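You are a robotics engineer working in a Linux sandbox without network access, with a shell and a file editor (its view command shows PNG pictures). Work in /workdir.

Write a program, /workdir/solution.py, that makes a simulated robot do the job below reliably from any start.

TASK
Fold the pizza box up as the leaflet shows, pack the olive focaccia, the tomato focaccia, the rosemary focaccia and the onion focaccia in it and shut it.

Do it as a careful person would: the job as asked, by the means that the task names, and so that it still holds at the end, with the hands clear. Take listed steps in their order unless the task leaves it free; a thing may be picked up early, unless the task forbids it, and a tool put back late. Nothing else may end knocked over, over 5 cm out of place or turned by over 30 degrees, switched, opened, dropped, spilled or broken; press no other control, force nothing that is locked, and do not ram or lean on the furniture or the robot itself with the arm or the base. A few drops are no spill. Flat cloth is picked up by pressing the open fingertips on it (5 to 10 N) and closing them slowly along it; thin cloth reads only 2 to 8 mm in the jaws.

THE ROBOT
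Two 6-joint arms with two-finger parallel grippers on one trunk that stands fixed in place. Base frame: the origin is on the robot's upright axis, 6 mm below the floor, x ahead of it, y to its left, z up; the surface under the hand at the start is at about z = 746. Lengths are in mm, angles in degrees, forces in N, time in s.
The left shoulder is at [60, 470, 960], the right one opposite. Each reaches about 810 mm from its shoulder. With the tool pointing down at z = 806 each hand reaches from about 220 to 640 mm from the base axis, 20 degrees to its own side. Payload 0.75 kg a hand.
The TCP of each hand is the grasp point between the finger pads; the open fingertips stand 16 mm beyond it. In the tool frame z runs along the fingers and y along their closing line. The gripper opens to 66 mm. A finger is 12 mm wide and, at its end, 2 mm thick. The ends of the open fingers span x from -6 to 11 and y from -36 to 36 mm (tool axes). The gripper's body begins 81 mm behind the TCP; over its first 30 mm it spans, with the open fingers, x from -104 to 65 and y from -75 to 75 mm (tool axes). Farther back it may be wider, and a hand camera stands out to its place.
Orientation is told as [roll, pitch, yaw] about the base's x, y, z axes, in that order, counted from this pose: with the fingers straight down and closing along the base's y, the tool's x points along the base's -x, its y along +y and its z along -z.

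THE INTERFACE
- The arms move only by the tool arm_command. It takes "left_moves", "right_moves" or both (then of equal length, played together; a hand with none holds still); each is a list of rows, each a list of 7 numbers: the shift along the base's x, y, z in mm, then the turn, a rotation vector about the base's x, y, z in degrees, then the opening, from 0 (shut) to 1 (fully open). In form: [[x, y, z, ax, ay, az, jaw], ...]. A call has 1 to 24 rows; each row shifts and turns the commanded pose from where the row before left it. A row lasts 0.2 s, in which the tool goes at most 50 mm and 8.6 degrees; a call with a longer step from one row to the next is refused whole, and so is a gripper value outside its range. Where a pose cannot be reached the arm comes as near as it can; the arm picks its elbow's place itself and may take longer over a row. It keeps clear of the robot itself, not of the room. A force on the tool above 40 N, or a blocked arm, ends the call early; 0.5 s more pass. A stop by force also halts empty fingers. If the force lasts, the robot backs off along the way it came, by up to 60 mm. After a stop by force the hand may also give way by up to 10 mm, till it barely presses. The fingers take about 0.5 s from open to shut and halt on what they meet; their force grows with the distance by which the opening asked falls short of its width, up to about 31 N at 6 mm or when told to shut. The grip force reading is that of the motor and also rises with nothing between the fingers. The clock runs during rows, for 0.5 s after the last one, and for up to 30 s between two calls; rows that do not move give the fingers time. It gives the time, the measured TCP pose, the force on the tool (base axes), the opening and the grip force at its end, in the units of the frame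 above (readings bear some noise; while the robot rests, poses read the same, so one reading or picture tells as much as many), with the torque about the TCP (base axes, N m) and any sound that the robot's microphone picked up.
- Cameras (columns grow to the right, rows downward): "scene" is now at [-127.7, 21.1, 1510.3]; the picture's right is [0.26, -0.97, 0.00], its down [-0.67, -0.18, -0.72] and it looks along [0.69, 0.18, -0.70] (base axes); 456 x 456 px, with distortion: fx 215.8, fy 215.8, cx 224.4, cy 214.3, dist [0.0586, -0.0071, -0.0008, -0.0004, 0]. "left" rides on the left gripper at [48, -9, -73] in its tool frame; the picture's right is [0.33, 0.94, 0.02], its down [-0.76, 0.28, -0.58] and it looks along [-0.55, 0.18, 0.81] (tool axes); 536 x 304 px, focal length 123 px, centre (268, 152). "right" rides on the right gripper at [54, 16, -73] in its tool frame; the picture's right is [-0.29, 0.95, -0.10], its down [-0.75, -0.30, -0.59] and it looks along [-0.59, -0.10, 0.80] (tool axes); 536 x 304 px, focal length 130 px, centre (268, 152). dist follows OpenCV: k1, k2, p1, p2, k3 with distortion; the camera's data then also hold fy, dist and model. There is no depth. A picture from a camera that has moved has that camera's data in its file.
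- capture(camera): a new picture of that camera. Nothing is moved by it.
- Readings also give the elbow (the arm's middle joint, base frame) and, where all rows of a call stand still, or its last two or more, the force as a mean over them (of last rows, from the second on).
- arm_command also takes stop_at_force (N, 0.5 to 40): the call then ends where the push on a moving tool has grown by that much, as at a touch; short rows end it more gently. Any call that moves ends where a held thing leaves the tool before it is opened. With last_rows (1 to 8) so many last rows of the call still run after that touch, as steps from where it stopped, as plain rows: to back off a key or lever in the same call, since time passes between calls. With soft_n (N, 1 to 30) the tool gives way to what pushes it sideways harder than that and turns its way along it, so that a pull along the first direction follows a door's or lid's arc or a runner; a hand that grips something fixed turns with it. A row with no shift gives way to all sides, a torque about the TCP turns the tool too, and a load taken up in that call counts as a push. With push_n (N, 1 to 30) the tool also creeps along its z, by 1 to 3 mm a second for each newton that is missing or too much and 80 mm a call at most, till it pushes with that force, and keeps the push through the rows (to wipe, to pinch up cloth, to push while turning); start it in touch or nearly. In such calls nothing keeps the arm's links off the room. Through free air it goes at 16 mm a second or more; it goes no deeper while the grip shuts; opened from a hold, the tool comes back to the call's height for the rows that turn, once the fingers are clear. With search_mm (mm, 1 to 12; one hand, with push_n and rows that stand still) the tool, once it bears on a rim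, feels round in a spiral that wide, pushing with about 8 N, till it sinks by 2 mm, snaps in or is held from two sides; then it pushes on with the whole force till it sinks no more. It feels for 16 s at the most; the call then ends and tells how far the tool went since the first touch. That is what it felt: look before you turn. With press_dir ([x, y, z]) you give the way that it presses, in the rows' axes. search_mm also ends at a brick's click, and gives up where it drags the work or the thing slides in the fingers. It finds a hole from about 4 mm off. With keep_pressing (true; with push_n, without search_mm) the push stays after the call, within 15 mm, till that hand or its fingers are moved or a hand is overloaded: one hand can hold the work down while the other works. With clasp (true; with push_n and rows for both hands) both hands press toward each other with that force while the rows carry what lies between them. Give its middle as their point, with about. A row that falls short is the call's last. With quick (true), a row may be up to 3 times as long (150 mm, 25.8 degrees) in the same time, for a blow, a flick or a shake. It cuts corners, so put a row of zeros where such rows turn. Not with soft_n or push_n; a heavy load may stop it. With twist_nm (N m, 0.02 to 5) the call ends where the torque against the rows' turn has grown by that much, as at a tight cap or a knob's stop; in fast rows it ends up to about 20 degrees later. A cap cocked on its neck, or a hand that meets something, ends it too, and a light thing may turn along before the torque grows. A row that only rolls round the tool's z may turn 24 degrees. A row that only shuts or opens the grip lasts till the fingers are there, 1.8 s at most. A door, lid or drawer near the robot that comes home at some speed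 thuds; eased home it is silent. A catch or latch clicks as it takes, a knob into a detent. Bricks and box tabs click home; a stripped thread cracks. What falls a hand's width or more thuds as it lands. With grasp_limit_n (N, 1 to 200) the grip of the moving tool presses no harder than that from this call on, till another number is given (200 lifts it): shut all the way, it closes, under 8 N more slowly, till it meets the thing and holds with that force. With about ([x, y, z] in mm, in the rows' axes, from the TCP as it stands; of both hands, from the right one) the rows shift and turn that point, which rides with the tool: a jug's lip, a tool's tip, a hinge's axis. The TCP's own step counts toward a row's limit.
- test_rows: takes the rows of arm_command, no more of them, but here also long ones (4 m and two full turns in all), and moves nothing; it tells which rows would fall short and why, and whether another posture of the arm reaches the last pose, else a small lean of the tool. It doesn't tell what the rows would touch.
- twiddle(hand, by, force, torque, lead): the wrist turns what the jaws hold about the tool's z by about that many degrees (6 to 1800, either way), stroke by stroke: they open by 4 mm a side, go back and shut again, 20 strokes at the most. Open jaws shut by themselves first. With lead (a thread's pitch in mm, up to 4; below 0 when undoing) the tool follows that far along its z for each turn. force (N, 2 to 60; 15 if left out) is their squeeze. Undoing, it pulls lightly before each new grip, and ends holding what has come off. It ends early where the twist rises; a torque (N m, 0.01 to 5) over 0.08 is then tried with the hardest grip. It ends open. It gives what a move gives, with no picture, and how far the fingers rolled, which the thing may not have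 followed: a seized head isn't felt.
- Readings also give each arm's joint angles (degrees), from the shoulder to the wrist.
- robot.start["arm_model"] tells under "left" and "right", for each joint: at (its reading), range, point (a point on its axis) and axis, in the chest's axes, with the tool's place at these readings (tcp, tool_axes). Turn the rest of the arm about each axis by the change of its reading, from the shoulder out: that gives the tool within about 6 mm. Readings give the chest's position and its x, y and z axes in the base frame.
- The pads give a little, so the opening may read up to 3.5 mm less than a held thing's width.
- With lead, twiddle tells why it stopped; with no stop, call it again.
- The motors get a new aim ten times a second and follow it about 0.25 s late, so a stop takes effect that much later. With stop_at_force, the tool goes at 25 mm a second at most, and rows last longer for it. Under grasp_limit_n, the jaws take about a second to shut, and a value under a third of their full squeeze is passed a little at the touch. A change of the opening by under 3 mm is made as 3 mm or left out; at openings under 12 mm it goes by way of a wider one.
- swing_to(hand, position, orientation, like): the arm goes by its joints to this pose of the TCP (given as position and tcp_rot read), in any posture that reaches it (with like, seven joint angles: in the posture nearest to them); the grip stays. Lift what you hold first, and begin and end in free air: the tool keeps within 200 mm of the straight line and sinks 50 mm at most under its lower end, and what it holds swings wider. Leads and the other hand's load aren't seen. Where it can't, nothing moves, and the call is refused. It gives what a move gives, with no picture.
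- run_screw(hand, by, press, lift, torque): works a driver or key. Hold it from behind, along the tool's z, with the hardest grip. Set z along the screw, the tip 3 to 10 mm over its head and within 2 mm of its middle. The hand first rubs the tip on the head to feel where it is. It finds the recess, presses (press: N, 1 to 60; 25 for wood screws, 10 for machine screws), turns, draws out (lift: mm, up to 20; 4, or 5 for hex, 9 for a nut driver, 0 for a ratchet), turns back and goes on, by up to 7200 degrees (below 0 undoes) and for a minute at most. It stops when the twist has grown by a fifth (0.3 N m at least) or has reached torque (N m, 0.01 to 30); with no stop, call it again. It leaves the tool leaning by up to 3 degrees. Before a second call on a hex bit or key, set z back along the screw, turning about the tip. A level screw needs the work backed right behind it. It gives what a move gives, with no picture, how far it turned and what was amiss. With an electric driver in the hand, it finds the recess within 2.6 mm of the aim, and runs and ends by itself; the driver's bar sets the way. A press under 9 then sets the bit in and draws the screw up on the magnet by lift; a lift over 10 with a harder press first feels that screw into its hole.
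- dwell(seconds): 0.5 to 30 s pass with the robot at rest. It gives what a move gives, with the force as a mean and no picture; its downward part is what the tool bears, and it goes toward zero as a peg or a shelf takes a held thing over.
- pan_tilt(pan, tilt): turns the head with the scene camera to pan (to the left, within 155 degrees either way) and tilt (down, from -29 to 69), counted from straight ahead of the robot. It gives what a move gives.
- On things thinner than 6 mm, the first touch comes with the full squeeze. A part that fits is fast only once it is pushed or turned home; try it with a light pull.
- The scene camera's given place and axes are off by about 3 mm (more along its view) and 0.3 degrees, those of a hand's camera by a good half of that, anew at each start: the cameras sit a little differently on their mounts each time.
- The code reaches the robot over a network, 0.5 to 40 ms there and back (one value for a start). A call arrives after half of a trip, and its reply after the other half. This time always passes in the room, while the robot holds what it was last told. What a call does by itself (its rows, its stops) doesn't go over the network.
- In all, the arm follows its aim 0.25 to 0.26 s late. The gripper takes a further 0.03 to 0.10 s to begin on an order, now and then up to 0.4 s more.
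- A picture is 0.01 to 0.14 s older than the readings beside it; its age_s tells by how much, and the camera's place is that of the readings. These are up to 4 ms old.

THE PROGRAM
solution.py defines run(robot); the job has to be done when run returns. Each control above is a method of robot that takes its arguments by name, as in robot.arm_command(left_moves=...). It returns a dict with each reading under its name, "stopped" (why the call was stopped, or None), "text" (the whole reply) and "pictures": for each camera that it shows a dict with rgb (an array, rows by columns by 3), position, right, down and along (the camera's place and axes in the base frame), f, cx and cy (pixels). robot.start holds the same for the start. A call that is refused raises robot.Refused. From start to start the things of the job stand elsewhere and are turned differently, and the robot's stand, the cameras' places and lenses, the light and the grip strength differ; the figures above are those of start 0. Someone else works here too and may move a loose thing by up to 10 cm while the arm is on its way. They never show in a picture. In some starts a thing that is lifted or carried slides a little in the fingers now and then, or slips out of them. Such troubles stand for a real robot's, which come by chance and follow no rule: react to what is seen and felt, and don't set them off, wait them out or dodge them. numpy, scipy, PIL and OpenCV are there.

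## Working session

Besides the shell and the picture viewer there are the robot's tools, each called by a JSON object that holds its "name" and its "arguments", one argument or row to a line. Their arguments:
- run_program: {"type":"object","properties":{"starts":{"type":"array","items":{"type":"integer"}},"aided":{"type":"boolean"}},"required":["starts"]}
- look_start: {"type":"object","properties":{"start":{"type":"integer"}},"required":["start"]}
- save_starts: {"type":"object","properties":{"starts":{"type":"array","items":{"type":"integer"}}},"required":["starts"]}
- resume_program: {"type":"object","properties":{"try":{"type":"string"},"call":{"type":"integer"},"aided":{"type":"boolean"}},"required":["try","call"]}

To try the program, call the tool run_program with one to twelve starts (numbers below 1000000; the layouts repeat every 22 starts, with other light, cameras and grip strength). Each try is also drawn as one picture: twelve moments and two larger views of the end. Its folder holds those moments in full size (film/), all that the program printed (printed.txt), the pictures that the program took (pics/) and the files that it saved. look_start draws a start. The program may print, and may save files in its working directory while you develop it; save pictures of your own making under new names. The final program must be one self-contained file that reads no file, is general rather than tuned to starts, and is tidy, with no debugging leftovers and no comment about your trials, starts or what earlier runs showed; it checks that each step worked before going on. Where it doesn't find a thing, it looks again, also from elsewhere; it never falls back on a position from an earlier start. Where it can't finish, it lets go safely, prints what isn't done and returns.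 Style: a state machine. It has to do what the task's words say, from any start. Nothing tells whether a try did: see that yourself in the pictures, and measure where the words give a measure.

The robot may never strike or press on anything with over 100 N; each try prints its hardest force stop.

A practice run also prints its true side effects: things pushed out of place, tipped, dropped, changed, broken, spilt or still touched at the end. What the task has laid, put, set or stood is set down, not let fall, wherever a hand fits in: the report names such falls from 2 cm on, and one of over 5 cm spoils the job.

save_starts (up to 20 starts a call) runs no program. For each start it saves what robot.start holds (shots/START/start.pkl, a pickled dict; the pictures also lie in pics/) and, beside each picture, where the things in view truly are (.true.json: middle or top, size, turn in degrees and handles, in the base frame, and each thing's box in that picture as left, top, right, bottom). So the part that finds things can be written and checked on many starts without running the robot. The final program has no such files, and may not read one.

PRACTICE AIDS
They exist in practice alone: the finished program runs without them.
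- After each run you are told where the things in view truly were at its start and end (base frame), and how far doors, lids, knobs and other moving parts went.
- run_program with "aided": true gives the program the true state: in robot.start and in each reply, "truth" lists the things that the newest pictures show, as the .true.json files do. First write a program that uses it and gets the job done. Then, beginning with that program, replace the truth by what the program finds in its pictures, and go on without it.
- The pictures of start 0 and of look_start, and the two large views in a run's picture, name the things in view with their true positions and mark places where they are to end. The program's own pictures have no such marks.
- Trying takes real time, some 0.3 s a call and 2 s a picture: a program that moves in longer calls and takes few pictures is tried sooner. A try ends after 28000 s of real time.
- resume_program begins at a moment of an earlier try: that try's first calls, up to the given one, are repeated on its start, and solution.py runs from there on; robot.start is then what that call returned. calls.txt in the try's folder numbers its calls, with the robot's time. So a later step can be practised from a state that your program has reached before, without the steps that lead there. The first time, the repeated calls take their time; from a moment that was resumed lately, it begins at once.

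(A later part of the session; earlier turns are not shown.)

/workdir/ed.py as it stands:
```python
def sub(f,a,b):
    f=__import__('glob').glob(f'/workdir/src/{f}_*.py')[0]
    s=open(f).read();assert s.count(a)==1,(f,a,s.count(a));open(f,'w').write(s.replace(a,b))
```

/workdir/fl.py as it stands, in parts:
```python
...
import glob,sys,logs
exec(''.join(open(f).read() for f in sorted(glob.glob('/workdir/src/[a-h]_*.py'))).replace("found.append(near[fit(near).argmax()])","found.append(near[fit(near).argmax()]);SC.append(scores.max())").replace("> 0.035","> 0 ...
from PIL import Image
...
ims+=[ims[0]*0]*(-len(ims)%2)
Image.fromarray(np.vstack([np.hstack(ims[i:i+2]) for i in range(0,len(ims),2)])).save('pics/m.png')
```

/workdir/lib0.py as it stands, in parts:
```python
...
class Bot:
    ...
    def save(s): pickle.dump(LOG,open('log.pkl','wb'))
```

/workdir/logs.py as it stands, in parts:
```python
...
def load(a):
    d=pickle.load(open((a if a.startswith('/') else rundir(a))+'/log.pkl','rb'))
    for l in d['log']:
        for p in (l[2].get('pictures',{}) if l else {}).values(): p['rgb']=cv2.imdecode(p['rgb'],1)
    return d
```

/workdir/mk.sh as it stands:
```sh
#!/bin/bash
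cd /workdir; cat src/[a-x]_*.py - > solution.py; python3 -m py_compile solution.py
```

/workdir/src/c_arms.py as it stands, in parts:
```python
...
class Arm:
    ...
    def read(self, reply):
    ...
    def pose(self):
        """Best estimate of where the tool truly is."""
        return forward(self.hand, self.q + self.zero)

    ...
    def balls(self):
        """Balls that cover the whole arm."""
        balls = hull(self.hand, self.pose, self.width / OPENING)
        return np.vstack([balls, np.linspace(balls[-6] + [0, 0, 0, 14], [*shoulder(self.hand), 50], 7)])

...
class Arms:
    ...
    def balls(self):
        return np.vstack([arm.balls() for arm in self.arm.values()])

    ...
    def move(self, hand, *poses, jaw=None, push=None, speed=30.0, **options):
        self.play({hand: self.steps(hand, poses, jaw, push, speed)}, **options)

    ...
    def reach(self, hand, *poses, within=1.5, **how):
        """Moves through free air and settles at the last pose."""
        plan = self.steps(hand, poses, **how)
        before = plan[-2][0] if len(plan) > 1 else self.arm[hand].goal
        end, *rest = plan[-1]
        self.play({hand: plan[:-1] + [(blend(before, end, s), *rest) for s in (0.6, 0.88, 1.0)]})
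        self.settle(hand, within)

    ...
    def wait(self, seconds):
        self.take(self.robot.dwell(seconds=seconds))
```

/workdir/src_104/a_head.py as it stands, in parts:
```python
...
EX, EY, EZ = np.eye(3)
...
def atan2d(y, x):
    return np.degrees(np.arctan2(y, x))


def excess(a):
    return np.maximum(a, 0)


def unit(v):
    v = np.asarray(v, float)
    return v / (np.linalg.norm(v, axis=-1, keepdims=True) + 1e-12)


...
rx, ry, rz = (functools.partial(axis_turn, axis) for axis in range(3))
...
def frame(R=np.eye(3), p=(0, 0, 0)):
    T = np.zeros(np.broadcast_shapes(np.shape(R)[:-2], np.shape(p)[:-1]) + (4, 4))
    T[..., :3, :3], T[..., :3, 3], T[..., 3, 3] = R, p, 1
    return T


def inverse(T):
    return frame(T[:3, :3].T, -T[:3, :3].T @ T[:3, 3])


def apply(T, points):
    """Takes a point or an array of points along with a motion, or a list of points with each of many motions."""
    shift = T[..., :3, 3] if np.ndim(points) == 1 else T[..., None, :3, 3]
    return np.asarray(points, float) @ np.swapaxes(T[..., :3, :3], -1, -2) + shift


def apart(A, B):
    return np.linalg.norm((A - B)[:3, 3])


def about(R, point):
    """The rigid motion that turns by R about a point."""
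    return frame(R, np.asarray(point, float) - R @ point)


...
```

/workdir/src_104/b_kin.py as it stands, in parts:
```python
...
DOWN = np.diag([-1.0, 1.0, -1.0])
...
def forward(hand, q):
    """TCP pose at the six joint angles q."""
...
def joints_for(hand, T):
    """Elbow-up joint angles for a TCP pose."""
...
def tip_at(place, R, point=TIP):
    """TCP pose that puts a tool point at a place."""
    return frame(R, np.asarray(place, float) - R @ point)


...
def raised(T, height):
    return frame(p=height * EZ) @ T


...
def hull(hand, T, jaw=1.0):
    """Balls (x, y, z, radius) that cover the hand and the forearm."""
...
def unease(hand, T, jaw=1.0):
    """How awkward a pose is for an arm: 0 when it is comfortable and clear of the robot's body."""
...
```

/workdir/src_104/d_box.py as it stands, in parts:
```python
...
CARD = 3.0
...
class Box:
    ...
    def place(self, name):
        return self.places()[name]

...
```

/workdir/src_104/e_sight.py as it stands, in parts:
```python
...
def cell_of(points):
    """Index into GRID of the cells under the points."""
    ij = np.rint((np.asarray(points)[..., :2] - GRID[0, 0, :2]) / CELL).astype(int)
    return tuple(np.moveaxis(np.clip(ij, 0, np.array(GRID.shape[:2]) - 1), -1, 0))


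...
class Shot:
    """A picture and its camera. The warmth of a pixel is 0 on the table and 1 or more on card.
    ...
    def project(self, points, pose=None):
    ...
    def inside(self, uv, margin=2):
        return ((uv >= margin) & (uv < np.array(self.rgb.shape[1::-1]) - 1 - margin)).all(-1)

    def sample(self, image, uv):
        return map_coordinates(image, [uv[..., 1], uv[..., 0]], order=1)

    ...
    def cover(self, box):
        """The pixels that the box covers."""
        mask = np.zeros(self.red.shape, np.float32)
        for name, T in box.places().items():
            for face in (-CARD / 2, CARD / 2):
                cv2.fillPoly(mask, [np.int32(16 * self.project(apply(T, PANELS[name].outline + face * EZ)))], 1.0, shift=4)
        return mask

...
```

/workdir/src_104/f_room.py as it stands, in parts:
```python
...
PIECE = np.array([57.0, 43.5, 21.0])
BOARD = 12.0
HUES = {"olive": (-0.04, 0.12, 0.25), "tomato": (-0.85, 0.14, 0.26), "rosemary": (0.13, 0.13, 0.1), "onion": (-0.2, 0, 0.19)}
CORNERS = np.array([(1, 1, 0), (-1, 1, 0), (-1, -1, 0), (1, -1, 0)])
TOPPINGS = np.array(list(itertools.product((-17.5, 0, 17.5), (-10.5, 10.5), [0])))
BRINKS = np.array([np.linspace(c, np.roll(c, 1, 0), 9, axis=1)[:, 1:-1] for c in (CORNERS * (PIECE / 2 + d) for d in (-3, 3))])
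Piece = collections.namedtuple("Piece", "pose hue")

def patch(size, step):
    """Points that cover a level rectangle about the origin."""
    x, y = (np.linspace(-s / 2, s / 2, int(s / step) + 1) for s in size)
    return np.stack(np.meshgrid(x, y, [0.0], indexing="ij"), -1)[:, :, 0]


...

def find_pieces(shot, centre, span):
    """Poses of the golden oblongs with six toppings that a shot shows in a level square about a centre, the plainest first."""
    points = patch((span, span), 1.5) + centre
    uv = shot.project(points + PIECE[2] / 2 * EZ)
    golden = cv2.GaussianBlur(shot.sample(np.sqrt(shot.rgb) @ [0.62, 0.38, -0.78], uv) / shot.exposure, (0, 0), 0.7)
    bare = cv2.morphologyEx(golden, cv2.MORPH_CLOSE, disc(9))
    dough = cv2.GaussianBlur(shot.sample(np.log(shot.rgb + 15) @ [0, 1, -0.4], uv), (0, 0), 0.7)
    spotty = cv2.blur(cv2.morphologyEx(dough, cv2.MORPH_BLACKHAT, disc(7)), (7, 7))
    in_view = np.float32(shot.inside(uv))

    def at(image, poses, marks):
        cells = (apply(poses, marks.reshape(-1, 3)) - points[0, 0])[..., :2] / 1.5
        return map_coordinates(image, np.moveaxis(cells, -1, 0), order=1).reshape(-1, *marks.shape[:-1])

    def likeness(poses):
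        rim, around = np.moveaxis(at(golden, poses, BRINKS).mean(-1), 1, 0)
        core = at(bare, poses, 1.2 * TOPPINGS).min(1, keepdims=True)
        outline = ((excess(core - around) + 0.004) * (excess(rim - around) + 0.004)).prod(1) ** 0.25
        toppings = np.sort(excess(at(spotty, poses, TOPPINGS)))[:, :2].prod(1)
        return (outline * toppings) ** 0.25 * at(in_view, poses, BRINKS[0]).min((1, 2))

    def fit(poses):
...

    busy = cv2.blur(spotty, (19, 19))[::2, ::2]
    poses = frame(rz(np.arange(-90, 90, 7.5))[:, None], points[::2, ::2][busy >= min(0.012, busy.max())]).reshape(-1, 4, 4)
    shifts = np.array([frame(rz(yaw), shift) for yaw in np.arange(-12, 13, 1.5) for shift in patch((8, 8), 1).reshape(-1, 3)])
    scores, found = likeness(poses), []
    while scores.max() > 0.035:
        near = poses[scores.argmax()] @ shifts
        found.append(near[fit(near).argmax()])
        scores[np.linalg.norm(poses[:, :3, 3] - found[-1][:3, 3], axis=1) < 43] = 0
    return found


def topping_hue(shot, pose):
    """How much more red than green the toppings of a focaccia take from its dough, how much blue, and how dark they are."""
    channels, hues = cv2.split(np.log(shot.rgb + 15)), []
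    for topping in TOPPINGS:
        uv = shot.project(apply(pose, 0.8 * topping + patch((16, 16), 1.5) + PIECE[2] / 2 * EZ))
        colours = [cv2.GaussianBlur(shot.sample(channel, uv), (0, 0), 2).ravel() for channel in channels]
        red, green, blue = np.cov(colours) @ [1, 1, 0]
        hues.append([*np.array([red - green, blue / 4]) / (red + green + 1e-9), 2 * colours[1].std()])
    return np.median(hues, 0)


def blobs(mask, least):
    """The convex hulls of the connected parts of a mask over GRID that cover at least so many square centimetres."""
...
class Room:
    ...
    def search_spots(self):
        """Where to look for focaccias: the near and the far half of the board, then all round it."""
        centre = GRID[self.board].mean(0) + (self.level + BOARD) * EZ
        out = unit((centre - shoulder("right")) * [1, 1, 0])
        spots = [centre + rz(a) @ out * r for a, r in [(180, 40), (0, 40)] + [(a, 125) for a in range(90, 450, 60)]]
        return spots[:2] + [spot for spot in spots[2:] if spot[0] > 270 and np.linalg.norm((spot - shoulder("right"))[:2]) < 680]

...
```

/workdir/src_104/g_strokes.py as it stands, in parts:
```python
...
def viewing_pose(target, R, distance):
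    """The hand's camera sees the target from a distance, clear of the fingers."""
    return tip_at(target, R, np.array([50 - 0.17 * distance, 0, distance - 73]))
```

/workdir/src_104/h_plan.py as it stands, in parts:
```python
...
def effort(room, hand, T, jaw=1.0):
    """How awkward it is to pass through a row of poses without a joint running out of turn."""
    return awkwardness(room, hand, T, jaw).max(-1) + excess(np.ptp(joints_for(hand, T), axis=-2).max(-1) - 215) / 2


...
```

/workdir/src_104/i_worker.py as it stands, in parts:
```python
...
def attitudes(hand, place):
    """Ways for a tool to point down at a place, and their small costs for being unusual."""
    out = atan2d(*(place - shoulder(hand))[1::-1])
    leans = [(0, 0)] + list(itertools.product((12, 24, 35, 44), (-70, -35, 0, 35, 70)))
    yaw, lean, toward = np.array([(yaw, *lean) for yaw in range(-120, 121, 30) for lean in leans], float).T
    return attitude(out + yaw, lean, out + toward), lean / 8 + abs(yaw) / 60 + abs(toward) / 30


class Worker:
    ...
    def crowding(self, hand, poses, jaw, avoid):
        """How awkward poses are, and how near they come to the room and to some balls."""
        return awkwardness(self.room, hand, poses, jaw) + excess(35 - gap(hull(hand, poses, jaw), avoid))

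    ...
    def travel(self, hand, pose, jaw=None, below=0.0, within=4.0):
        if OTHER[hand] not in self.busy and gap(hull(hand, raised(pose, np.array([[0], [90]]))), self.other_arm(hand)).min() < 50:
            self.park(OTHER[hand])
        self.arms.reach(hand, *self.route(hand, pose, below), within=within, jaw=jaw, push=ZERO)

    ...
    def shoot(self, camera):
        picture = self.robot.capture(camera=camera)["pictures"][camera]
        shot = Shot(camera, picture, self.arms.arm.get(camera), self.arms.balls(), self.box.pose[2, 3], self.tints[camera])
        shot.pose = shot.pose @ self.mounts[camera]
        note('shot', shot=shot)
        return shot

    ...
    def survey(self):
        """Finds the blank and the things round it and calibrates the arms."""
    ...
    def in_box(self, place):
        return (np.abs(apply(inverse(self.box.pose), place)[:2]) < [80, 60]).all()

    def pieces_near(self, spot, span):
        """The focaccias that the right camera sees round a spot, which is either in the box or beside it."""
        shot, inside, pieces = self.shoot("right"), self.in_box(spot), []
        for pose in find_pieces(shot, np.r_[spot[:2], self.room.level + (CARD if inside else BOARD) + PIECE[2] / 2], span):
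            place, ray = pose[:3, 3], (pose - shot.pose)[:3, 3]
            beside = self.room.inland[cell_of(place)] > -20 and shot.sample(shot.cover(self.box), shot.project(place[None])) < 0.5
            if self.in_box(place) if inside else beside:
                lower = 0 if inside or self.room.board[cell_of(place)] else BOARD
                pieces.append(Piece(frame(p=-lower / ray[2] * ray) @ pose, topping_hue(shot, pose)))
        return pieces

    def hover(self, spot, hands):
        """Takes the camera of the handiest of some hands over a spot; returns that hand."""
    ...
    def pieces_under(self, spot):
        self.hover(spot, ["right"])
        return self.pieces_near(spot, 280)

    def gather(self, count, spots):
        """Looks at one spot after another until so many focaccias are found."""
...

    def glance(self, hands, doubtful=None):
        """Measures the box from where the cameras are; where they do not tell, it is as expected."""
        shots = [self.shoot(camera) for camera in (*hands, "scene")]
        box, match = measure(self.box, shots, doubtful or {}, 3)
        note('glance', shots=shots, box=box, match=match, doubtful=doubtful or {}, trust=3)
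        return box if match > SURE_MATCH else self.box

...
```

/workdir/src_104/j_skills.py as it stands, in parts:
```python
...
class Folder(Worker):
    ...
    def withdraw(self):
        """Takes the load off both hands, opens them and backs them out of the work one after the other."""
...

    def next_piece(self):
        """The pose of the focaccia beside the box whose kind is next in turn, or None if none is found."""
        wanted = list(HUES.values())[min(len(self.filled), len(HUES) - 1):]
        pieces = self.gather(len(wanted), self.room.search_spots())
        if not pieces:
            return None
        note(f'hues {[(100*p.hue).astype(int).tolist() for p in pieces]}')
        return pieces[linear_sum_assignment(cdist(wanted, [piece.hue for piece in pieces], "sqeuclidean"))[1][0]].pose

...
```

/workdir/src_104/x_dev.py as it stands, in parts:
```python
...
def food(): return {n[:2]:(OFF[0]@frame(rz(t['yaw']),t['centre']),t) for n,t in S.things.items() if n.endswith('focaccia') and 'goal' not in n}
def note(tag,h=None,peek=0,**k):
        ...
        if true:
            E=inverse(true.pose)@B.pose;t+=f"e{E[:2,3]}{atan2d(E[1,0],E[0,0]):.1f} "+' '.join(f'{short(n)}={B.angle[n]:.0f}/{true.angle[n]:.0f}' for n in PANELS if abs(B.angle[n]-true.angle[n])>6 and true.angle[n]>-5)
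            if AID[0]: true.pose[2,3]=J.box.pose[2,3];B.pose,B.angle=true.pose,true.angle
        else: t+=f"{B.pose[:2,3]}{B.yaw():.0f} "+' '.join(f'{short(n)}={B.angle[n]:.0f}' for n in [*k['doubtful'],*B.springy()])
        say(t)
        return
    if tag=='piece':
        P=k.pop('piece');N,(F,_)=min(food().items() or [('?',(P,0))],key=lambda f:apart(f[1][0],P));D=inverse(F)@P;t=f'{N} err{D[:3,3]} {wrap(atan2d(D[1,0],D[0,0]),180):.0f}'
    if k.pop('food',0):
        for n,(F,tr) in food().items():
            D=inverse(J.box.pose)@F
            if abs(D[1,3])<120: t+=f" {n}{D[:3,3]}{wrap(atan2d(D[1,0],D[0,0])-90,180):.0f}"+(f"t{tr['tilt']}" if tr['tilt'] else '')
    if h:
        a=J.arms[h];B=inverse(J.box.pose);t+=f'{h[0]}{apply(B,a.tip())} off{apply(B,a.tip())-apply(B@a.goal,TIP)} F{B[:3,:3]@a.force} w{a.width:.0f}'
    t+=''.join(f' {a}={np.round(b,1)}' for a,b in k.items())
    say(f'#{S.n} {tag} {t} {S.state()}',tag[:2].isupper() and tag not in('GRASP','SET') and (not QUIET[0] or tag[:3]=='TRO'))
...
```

```bash
cd /workdir && cat ed.py && python3 - <<'E'
from ed import sub
sub('f','''def find_pieces(shot, centre, span):
    """Poses of the golden oblongs with six toppings that a shot shows in a level square about a centre, the plainest first."""
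    points = patch((span, span), 1.5) + centre
    uv = shot.project(points + PIECE[2] / 2 * EZ)
''','''def at(image, poses, marks):
    """Values of an image that covers a square about the origin, at some marks taken along with each of many poses."""
    cells = apply(poses, marks.reshape(-1, 3))[..., :2] / GRAIN + (len(image) - 1) / 2
    return map_coordinates(image, np.moveaxis(cells, -1, 0), order=1).reshape(-1, *marks.shape[:-1])


def find_pieces(shot, plane, span):
    """Poses of the golden oblongs with six toppings that a shot shows in a square of a plane, the plainest first."""
    points = patch((span, span), GRAIN)
    uv = shot.project(apply(plane, points + PIECE[2] / 2 * EZ))
''')
sub('f','''    def at(image, poses, marks):
        cells = (apply(poses, marks.reshape(-1, 3)) - points[0, 0])[..., :2] / 1.5
        return map_coordinates(image, np.moveaxis(cells, -1, 0), order=1).reshape(-1, *marks.shape[:-1])

''','')
sub('f','''axis=1) < 43] = 0
    return found
''','''axis=1) < 43] = 0
    return [plane @ pose for pose in found]


def find_upright(shot, centre, span):
    """The foot of a focaccia that stands on edge in a level square, known by the pale side that it turns up, or None."""
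    points = patch((span, span), GRAIN)
    uv = shot.project(points + centre + PIECE[1] * EZ)
    light = cv2.GaussianBlur(shot.sample(np.log(shot.rgb + 15) @ [0.5, 0.5, 0], uv), (0, 0), 0.7)
    seen, in_view = light[::2, ::2], np.float32(shot.inside(uv))
    poses = frame(rz(np.arange(-90, 90, 5))[:, None], points[::2, ::2][seen >= np.percentile(seen, 80)]).reshape(-1, 4, 4)
    rim, around = np.moveaxis(at(light, poses, SIDE_BRINKS).mean(-1), 1, 0)
    scores = excess(rim - around).prod(1) ** 0.25 * at(in_view, poses, SIDE_BRINKS[1]).min((1, 2))
    note('upright', score=100 * scores.max())
    return frame(p=centre) @ poses[scores.argmax()] if scores.max() > 0.25 else None
''')
sub('f','''BRINKS = np.array([np.linspace(c, np.roll(c, 1, 0), 9, axis=1)[:, 1:-1] for c in (CORNERS * (PIECE / 2 + d) for d in (-3, 3))])
''','''SQUARE = np.linspace(CORNERS, np.roll(CORNERS, 1, 0), 9, axis=1)[:, 1:-1]
BRINKS = np.array([SQUARE * (PIECE / 2 - 3), SQUARE * (PIECE / 2 + 3)])
SIDE_BRINKS = np.array([SQUARE * [20, 7.5, 0], SQUARE * [33, 14, 0]])
GRAIN = 1.5
''')
sub('i','''        for pose in find_pieces(shot, np.r_[spot[:2], self.room.level + (CARD if inside else BOARD) + PIECE[2] / 2], span):''',
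'''        for pose in find_pieces(shot, frame(p=[*spot[:2], self.room.level + (CARD if inside else BOARD) + PIECE[2] / 2]), span):''')
E
cat > up0.py <<'E'
import glob,json
from PIL import Image
exec(''.join(open(f).read() for f in sorted(glob.glob('/workdir/src/[a-h]_*.py'))))
SC=[]
def note(t,**k): SC.append(k['score'])
d='/workdir/runs/105_start135/pics/';ims=[]
for n in [690,692,718,720,722,724,726,728,730,904+2,908,910,912,914,916]:
    p=json.load(open(f'{d}{n}_right.json'));p['rgb']=np.array(Image.open(f'{d}{n}_right.png').convert('RGB'))
    s=Shot('right',p,None,np.zeros((0,4)),735,[])
    r=s.pose[:3,:3]@np.array([0,-.3,.95]);c=s.pose[:3,3]+r*(747-s.pose[2,3])/r[2]
    F=find_upright(s,c,280)
    uv=s.project(patch((303,303),1)+c+43.5*EZ);top=np.stack([s.sample(ch,uv) for ch in cv2.split(s.rgb)],-1).astype('uint8').copy()
    px=lambda P:np.int32((P[...,1::-1]-c[1::-1]+151)*16)
    if F is not None: cv2.polylines(top,[px(apply(F,CORNERS*[33,14,0]))],1,(0,255,255),1,shift=4)
    cv2.putText(top,f'{n} {SC[-1]:.0f}',(3,14),0,.5,(255,255,0));ims.append(top)
Image.fromarray(np.vstack([np.hstack(ims[i:i+5]) for i in range(0,len(ims),5)])).save('pics/m.png')
E
time python3 up0.py
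```

```text
def sub(f,a,b):
    f=__import__('glob').glob(f'/workdir/src/{f}_*.py')[0]
    s=open(f).read();assert s.count(a)==1,(f,a,s.count(a));open(f,'w').write(s.replace(a,b))
real	0m7.617s
user	0m6.543s
sys	0m1.043s
```

View /workdir/pics/m.png

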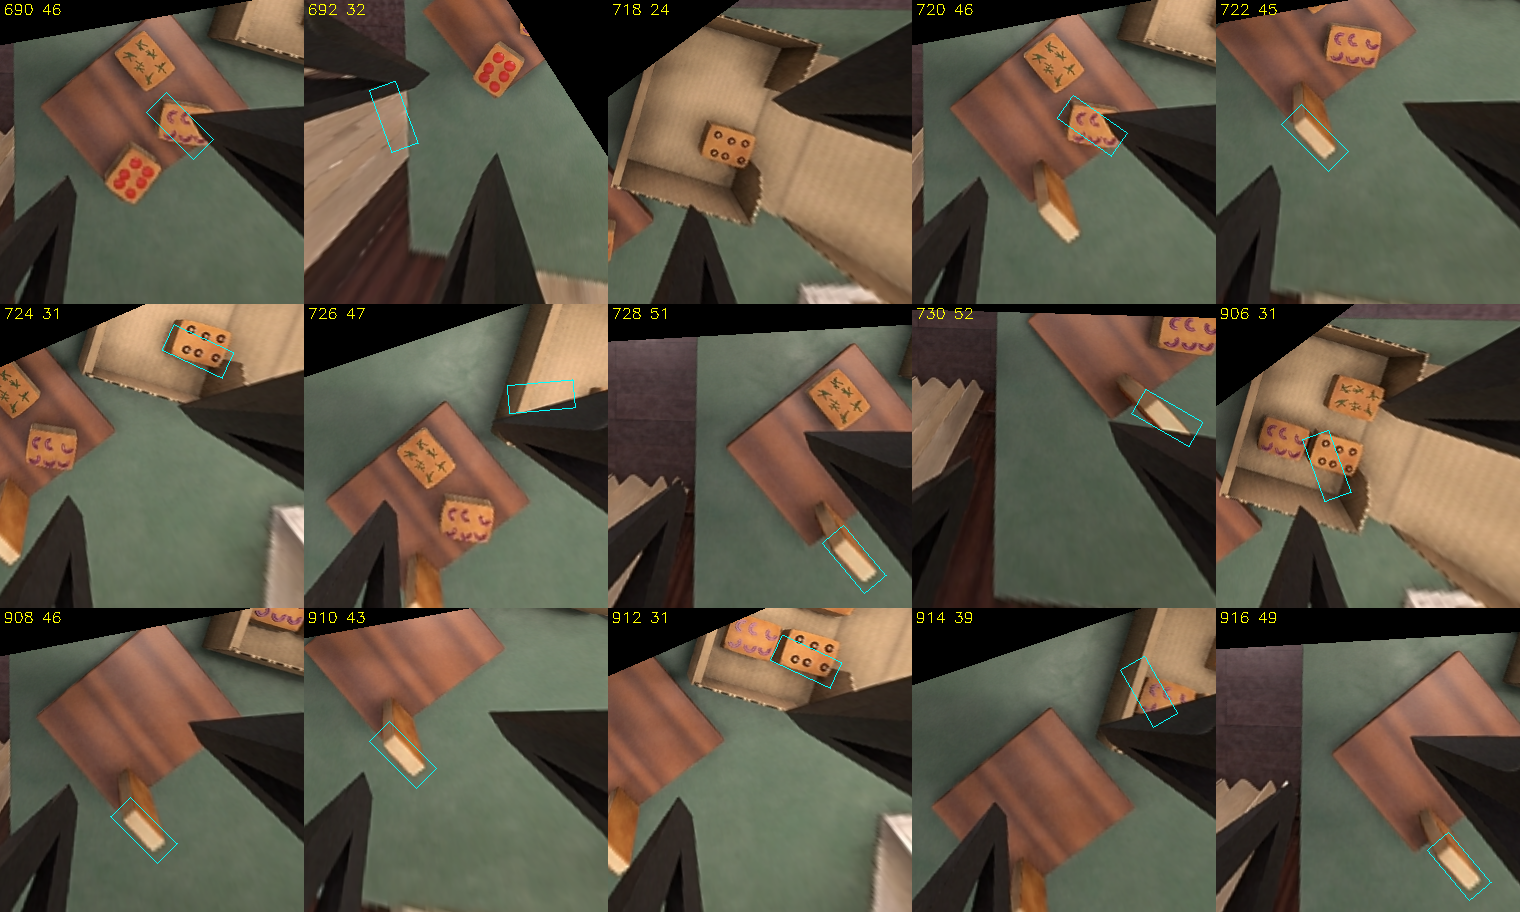

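```bash
cd /workdir && python3 - <<'E'
from ed import sub
import re,glob
f='/workdir/src/f_room.py';s=open(f).read()
a=s.index('def find_upright');b=s.index('def topping_hue')
s=s[:a]+'''def find_upright(shot, centre, span):
    """The foot of a focaccia that stands on edge in a level square, known by the pale side that it turns up, or None."""
    points = patch((span, span), GRAIN)
    uv = shot.project(points + centre + PIECE[:2].mean() * EZ)
    light = cv2.GaussianBlur(shot.sample(np.log(shot.rgb[..., 1] + 15), uv), (0, 0), 0.7)
    seen, in_view = light[::2, ::2], np.float32(shot.inside(uv))
    poses = frame(rz(np.arange(-90, 90, 5))[:, None], points[::2, ::2][seen >= np.percentile(seen, 75)]).reshape(-1, 4, 4)
    rim, around = np.moveaxis(at(light, poses, SIDE_BRINKS), 1, 0)
    steps = np.sort(rim.reshape(len(poses), -1))[:, 2:3] - around.mean(-1)
    scores = (steps.min(1) + steps.mean(1) / 4) * at(in_view, poses, SIDE_BRINKS[1]).min((1, 2))
    note('upright', score=100 * scores.max())
    return frame(p=centre) @ poses[scores.argmax()] if scores.max() > 0.25 else None


'''+s[b:]
s=s.replace("SQUARE * [20, 7.5, 0], SQUARE * [33, 14, 0]","SQUARE * [19, 7.5, 0], SQUARE * [32, 13.5, 0]")
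open(f,'w').write(s)
E
sed -i 's/+43.5\*EZ/+50*EZ/' up0.py; python3 up0.py
```

```text
(no output)
```

View /workdir/pics/m.png

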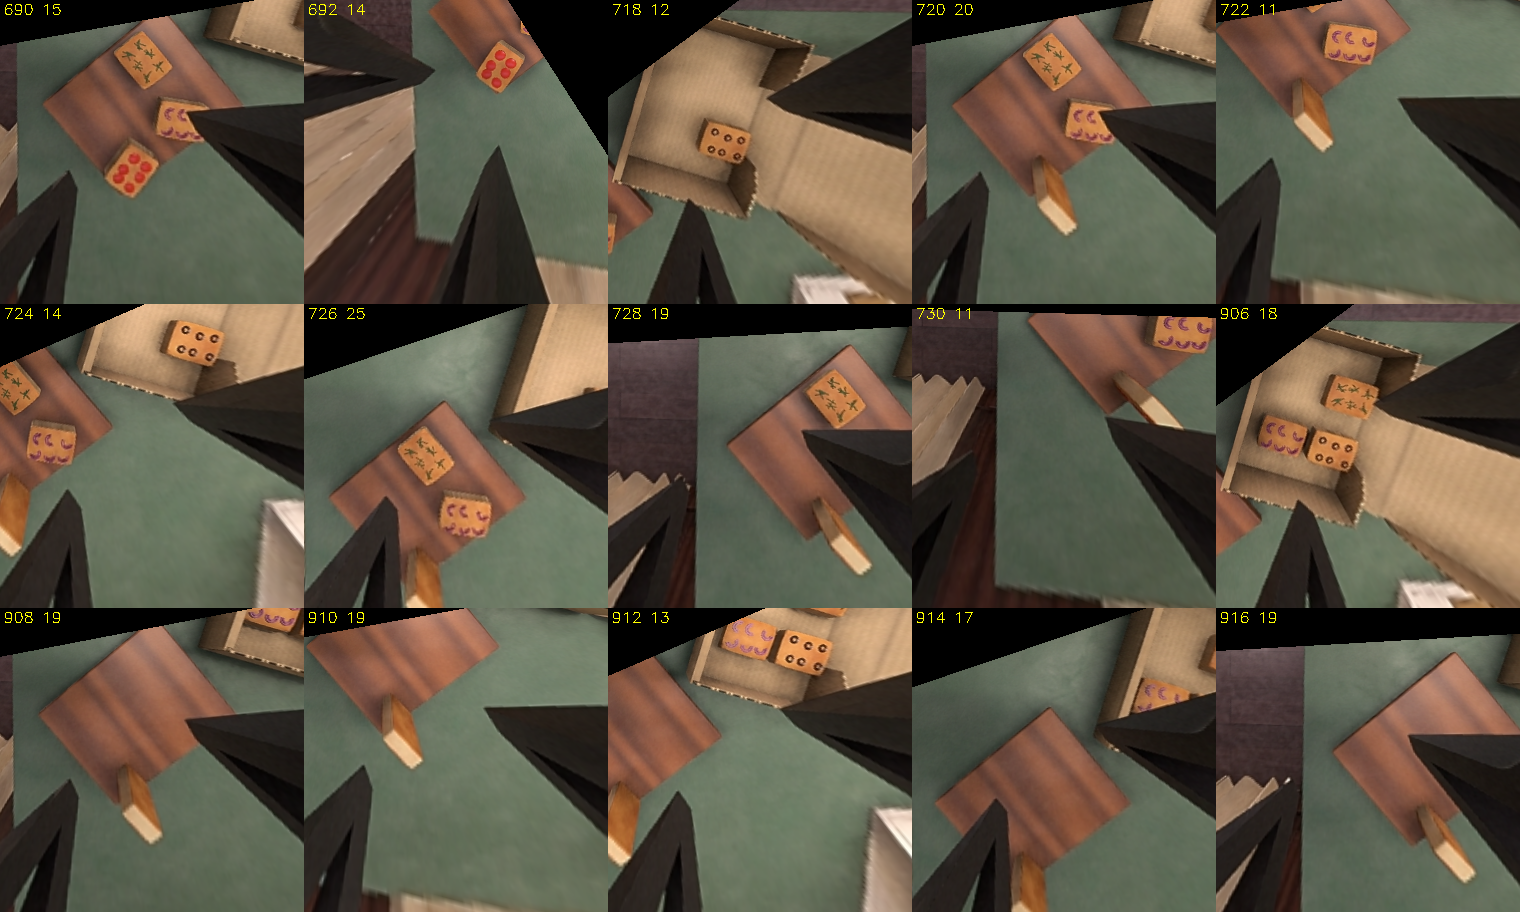

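```bash
cd /workdir && python3 - <<'E'
from ed import sub
sub('f',"SQUARE * [19, 7.5, 0], SQUARE * [32, 13.5, 0]","SQUARE * [17, 4.5, 0], SQUARE * [32, 13.5, 0]")
sub('i','''    def glance(self''','''    def upright_under(self, spot, span):
        """Takes the right camera over a spot; returns the foot of a focaccia that stands on edge near it, or None."""
        shot = self.shoot(self.hover(spot, ["right"]))
        foot = find_upright(shot, np.r_[spot[:2], self.room.level + BOARD * self.room.board[cell_of(spot)]], span)
        return foot if foot is not None and self.beside_box(shot, apply(foot, PIECE[1] * EZ)) else None

    def glance(self''')
sub('i','''            beside = self.room.inland[cell_of(place)] > -20 and shot.sample(shot.cover(self.box), shot.project(place[None])) < 0.5
            if self.in_box(place) if inside else beside:''','''            if self.in_box(place) if inside else self.beside_box(shot, place):''')
sub('i','''    def pieces_near(''','''    def beside_box(self, shot, place):
        return self.room.inland[cell_of(place)] > -20 and shot.sample(shot.cover(self.box), shot.project(place[None])) < 0.5

    def pieces_near(''')
sub('j','''    def next_piece(self):''','''    def topping_side(self, foot):
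        """Looks at one face of a focaccia that stands on edge; returns the direction in which its topping faces."""
        middle = apply(foot, 25 * EZ)
        R, costs = attitudes("right", middle)
        views = viewing_pose(middle, R, 200)
        slants = unit(apply(views, CAMERA) - middle) @ foot[:3, 1]
        best = (costs + self.crowding("right", views, 1, self.box.balls()) + 80 * excess(0.6 - abs(slants))).argmin()
        self.travel("right", views[best], 1, below=30)
        face = foot @ frame(rx(-90 * np.sign(slants[best])), 25 * EZ)
        shot = self.shoot("right")
        note('face', slant=100 * slants[best])
        return face[:3, 2] if find_pieces(shot, face, 96) else -face[:3, 2]

    def tip_over(self, foot):
        """Nudges a focaccia that stands on edge, so that it comes to lie with its topping up."""
        out, spot = self.topping_side(foot), apply(foot, 35 * EZ)
        R, costs = attitudes("right", spot)
        strokes = np.stack([tip_at(spot + distance * out, R) for distance in (32, -20)], 1)
        start, end = strokes[(costs + effort(self.room, "right", strokes, 0) + 40 * excess(R[..., 2] @ out)).argmin()]
        self.travel("right", raised(start, 60), 0, below=30)
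        self.arms.reach("right", start, speed=12)
        self.arms.move("right", end, raised(end, 50), speed=5)

    def lay_flat(self, spots):
        """Looks at the spots for a focaccia that stands on edge and tips it over; tells whether there was one."""
        for spot in spots:
            foot = self.upright_under(spot, 270)
            foot = foot if foot is None else self.upright_under(foot[:3, 3], 120)
            if foot is not None:
                note('foot', foot=foot)
                self.tip_over(foot)
                return True
        return False

    def next_piece(self):''')
sub('j','''        wanted = list(HUES.values())[min(len(self.filled), len(HUES) - 1):]
        pieces = self.gather(len(wanted), self.room.search_spots())
''','''        wanted, spots = list(HUES.values())[min(len(self.filled), len(HUES) - 1):], self.room.search_spots()
        pieces = self.gather(len(wanted), spots)
        if len(pieces) < len(wanted) and self.lay_flat(spots):
            pieces = self.gather(len(wanted), spots)
''')
sub('g','np.array([50 - 0.17 * distance, 0, distance - 73])','CAMERA + [-0.17 * distance, 0, distance]')
sub('x',"    if k.pop('food',0):","""    if tag=='foot':
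        P=k.pop('foot');N,(F,tr)=min(food().items() or [('?',(P,{}))],key=lambda f:apart(f[1][0],P));t=f"{N} err{(inverse(P)@F)[:3,3]} yaw{atan2d(P[1,0],P[0,0]):.0f}"
    if k.pop('food',0):""")
E
grep -n "^TIP\|CAMERA" src/*.py; sed -n 1,16p src/b_kin.py; python3 - <<'E'
import logs
L=logs.load('104_122');print(list(L['shots'].values())[-12]['food'])
E
```

```text
src/b_kin.py:13:TIP = np.array([0.5, 0, 17.0])
src/g_strokes.py:166:    return tip_at(target, R, CAMERA + [-0.17 * distance, 0, distance])
src/j_skills.py:456:        slants = unit(apply(views, CAMERA) - middle) @ foot[:3, 1]


# ---------------------------------------------------------------- arm kinematics (for one pose or an array of them)

SIDE = {"left": 1, "right": -1}
OTHER = {"left": "right", "right": "left"}
DOWN = np.diag([-1.0, 1.0, -1.0])
FLANGE = np.array([[0, 0, 1.0], [0, 1, 0], [-1, 0, 0]])
UPPER_ARM, FOREARM, HAND = np.array([59.55, 0, 300.0]), 300.0, 199.8
JOINT_RANGE = np.array([[-175, 175], [-104, 70], [2, 178], [-175, 175], [3, 126], [-175, 175]])
BODY_FRONT, BODY_TOP = 178.0, 852.0
OPENING, EMPTY = 66.0, 0.6
TIP = np.array([0.5, 0, 17.0])
FINGERS = np.array([(a * (5.5 + 0.37 * d), b * (2 + 0.36 * d), -d) for d in range(0, 61, 2) for a in (1, -1) for b in (1, -1)])


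{'ol': (array([[ 4.60051191e-02, -9.98941204e-01,  0.00000000e+00,
         4.25791948e+02],
       [ 9.98941204e-01,  4.60051191e-02,  0.00000000e+00,
         3.64968235e+01],
       [ 0.00000000e+00,  0.00000000e+00,  1.00000000e+00,
         7.61506115e+02],
       [ 0.00000000e+00,  0.00000000e+00,  0.00000000e+00,
         1.00000000e+00]]), {'name': 'olive focaccia', 'centre': [426.0, 34.0, 759.0], 'size': [56.0, 43.0, 22.0], 'yaw': 87.0, 'tilt': 0, 'foot_top_z': [748.0, 770.0]}), 'to': (array([[-6.33847246e-03, -9.99979912e-01,  0.00000000e+00,
         3.50780778e+02],
       [ 9.99979912e-01, -6.33847246e-03,  0.00000000e+00,
         3.80213979e+01],
       [ 0.00000000e+00,  0.00000000e+00,  1.00000000e+00,
         7.61506115e+02],
       [ 0.00000000e+00,  0.00000000e+00,  0.00000000e+00,
         1.00000000e+00]]), {'name': 'tomato focaccia', 'centre': [351.0, 36.0, 759.0], 'size': [56.0, 43.0, 22.0], 'yaw': 90.0, 'tilt': 0, 'foot_top_z': [748.0, 770.0]}), 'ro': (array([[ 2.85641844e-02, -9.99591960e-01,  0.00000000e+00,
         4.24235681e+02],
       [ 9.99591960e-01,  2.85641844e-02,  0.00000000e+00,
        -3.35144473e+01],
       [ 0.00000000e+00,  0.00000000e+00,  1.00000000e+00,
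         7.61506115e+02],
       [ 0.00000000e+00,  0.00000000e+00,  0.00000000e+00,
         1.00000000e+00]]), {'name': 'rosemary focaccia', 'centre': [424.0, -36.0, 759.0], 'size': [56.0, 43.0, 22.0], 'yaw': 88.0, 'tilt': 0, 'foot_top_z': [748.0, 770.0]}), 'on': (array([[-8.60414636e-01, -5.09594597e-01,  0.00000000e+00,
         4.92286522e+02],
       [ 5.09594597e-01, -8.60414636e-01,  0.00000000e+00,
        -1.99086435e+02],
       [ 0.00000000e+00,  0.00000000e+00,  1.00000000e+00,
         7.71506115e+02],
       [ 0.00000000e+00,  0.00000000e+00,  0.00000000e+00,
         1.00000000e+00]]), {'name': 'onion focaccia', 'centre': [491.0, -202.0, 769.0], 'size': [56.0, 43.0, 22.0], 'yaw': 149.0, 'tilt': 0, 'foot_top_z': [758.0, 780.0]})}
```

```bash
cd /workdir && python3 - <<'E'
from ed import sub
sub('b','TIP = np.array([0.5, 0, 17.0])','TIP, CAMERA = np.array([0.5, 0, 17.0]), np.array([50.0, 0, -73])')
E
cat > standup.txt <<'E'

def stand_up(name,on_end,rng):
    F,tr=food()[name];P=F@frame(rz(0 if on_end else 90));H=tr['size'][0 if on_end else 1];best=[]
    for end in (0,180):
        for p1,p2 in ((-30,54),(30,-54),(-42,42),(42,-42)):
            Q=P@frame(rz(end));g=Q@tip_at([0,0,-2],ry(-p1)@DOWN)
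            for yaw in range(-90,91,15):
                d=frame(p=(H/2-11+3)*EZ)@about(rz(yaw)@Q[:3,:3]@ry(p1-p2)@Q[:3,:3].T,Q[:3,3])@g
                T=np.array([g,d]);b=hull('right',T)[:,14:];low=(b[...,2]-b[...,3]).min()-F[2,3]
                best.append((unease('right',T).max()+excess(20-low)+np.abs(np.diff(joints_for('right',T),axis=0)).max()/30+4*rng.random(),g,d,low))
    c,g,d,low=min(best,key=lambda b:b[0])
    J.travel('right',raised(g,70),1);A.reach('right',raised(g,26),speed=10);A.reach('right',g,speed=8)
    A.move('right',jaw=0,grasp_limit_n=5);A.wait(1);w=A['right'].width
    A.move('right',raised(g,50),speed=12);A.reach('right',*forward('right',np.linspace(*joints_for('right',np.array([raised(g,50),raised(d,35)])),6)),speed=20);A.reach('right',d,speed=6)
    A.move('right',jaw=1);A.move('right',raised(d,80),speed=12,grasp_limit_n=200)
    J.hover(F[:3,3],['right']);J.shoot('right');t=food()[name][1]
    say(f"#{S.n} UP {name} end{on_end} c{c:.0f} w{w:.0f} tilt{t['tilt']} {t['centre']} yaw{t['yaw']}",1)
    return t['tilt']
def trial():
    global GRIP
    J.survey();rng=np.random.default_rng(int(J.box.pose[0,3]*100));names=list(rng.permutation(list(food())))
    for i,name in enumerate(names[:3]):
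        try:
            if not 80<stand_up(name,i!=1,rng)<100: continue
            n=len(DETAIL);ok=J.lay_flat(J.room.search_spots())
            F=food()[name][0];found=J.pieces_under(F[:3,3]);F,t=food()[name]
            say(' | '.join(l.split(' ',1)[1] for l in DETAIL[n:]).replace('upright score=','u'),1)
            say(f"#{S.n} -> {ok} tilt{t['tilt']} {t['centre']} refound{[int(apart(p.pose,F)) for p in found if apart(p.pose,F)<30]}",1)
        except Trouble as e: say('TROUBLE '+str(e)[:80],1);J.withdraw()
E
./mk.sh < standup.txt
```

```text
(no output)
```

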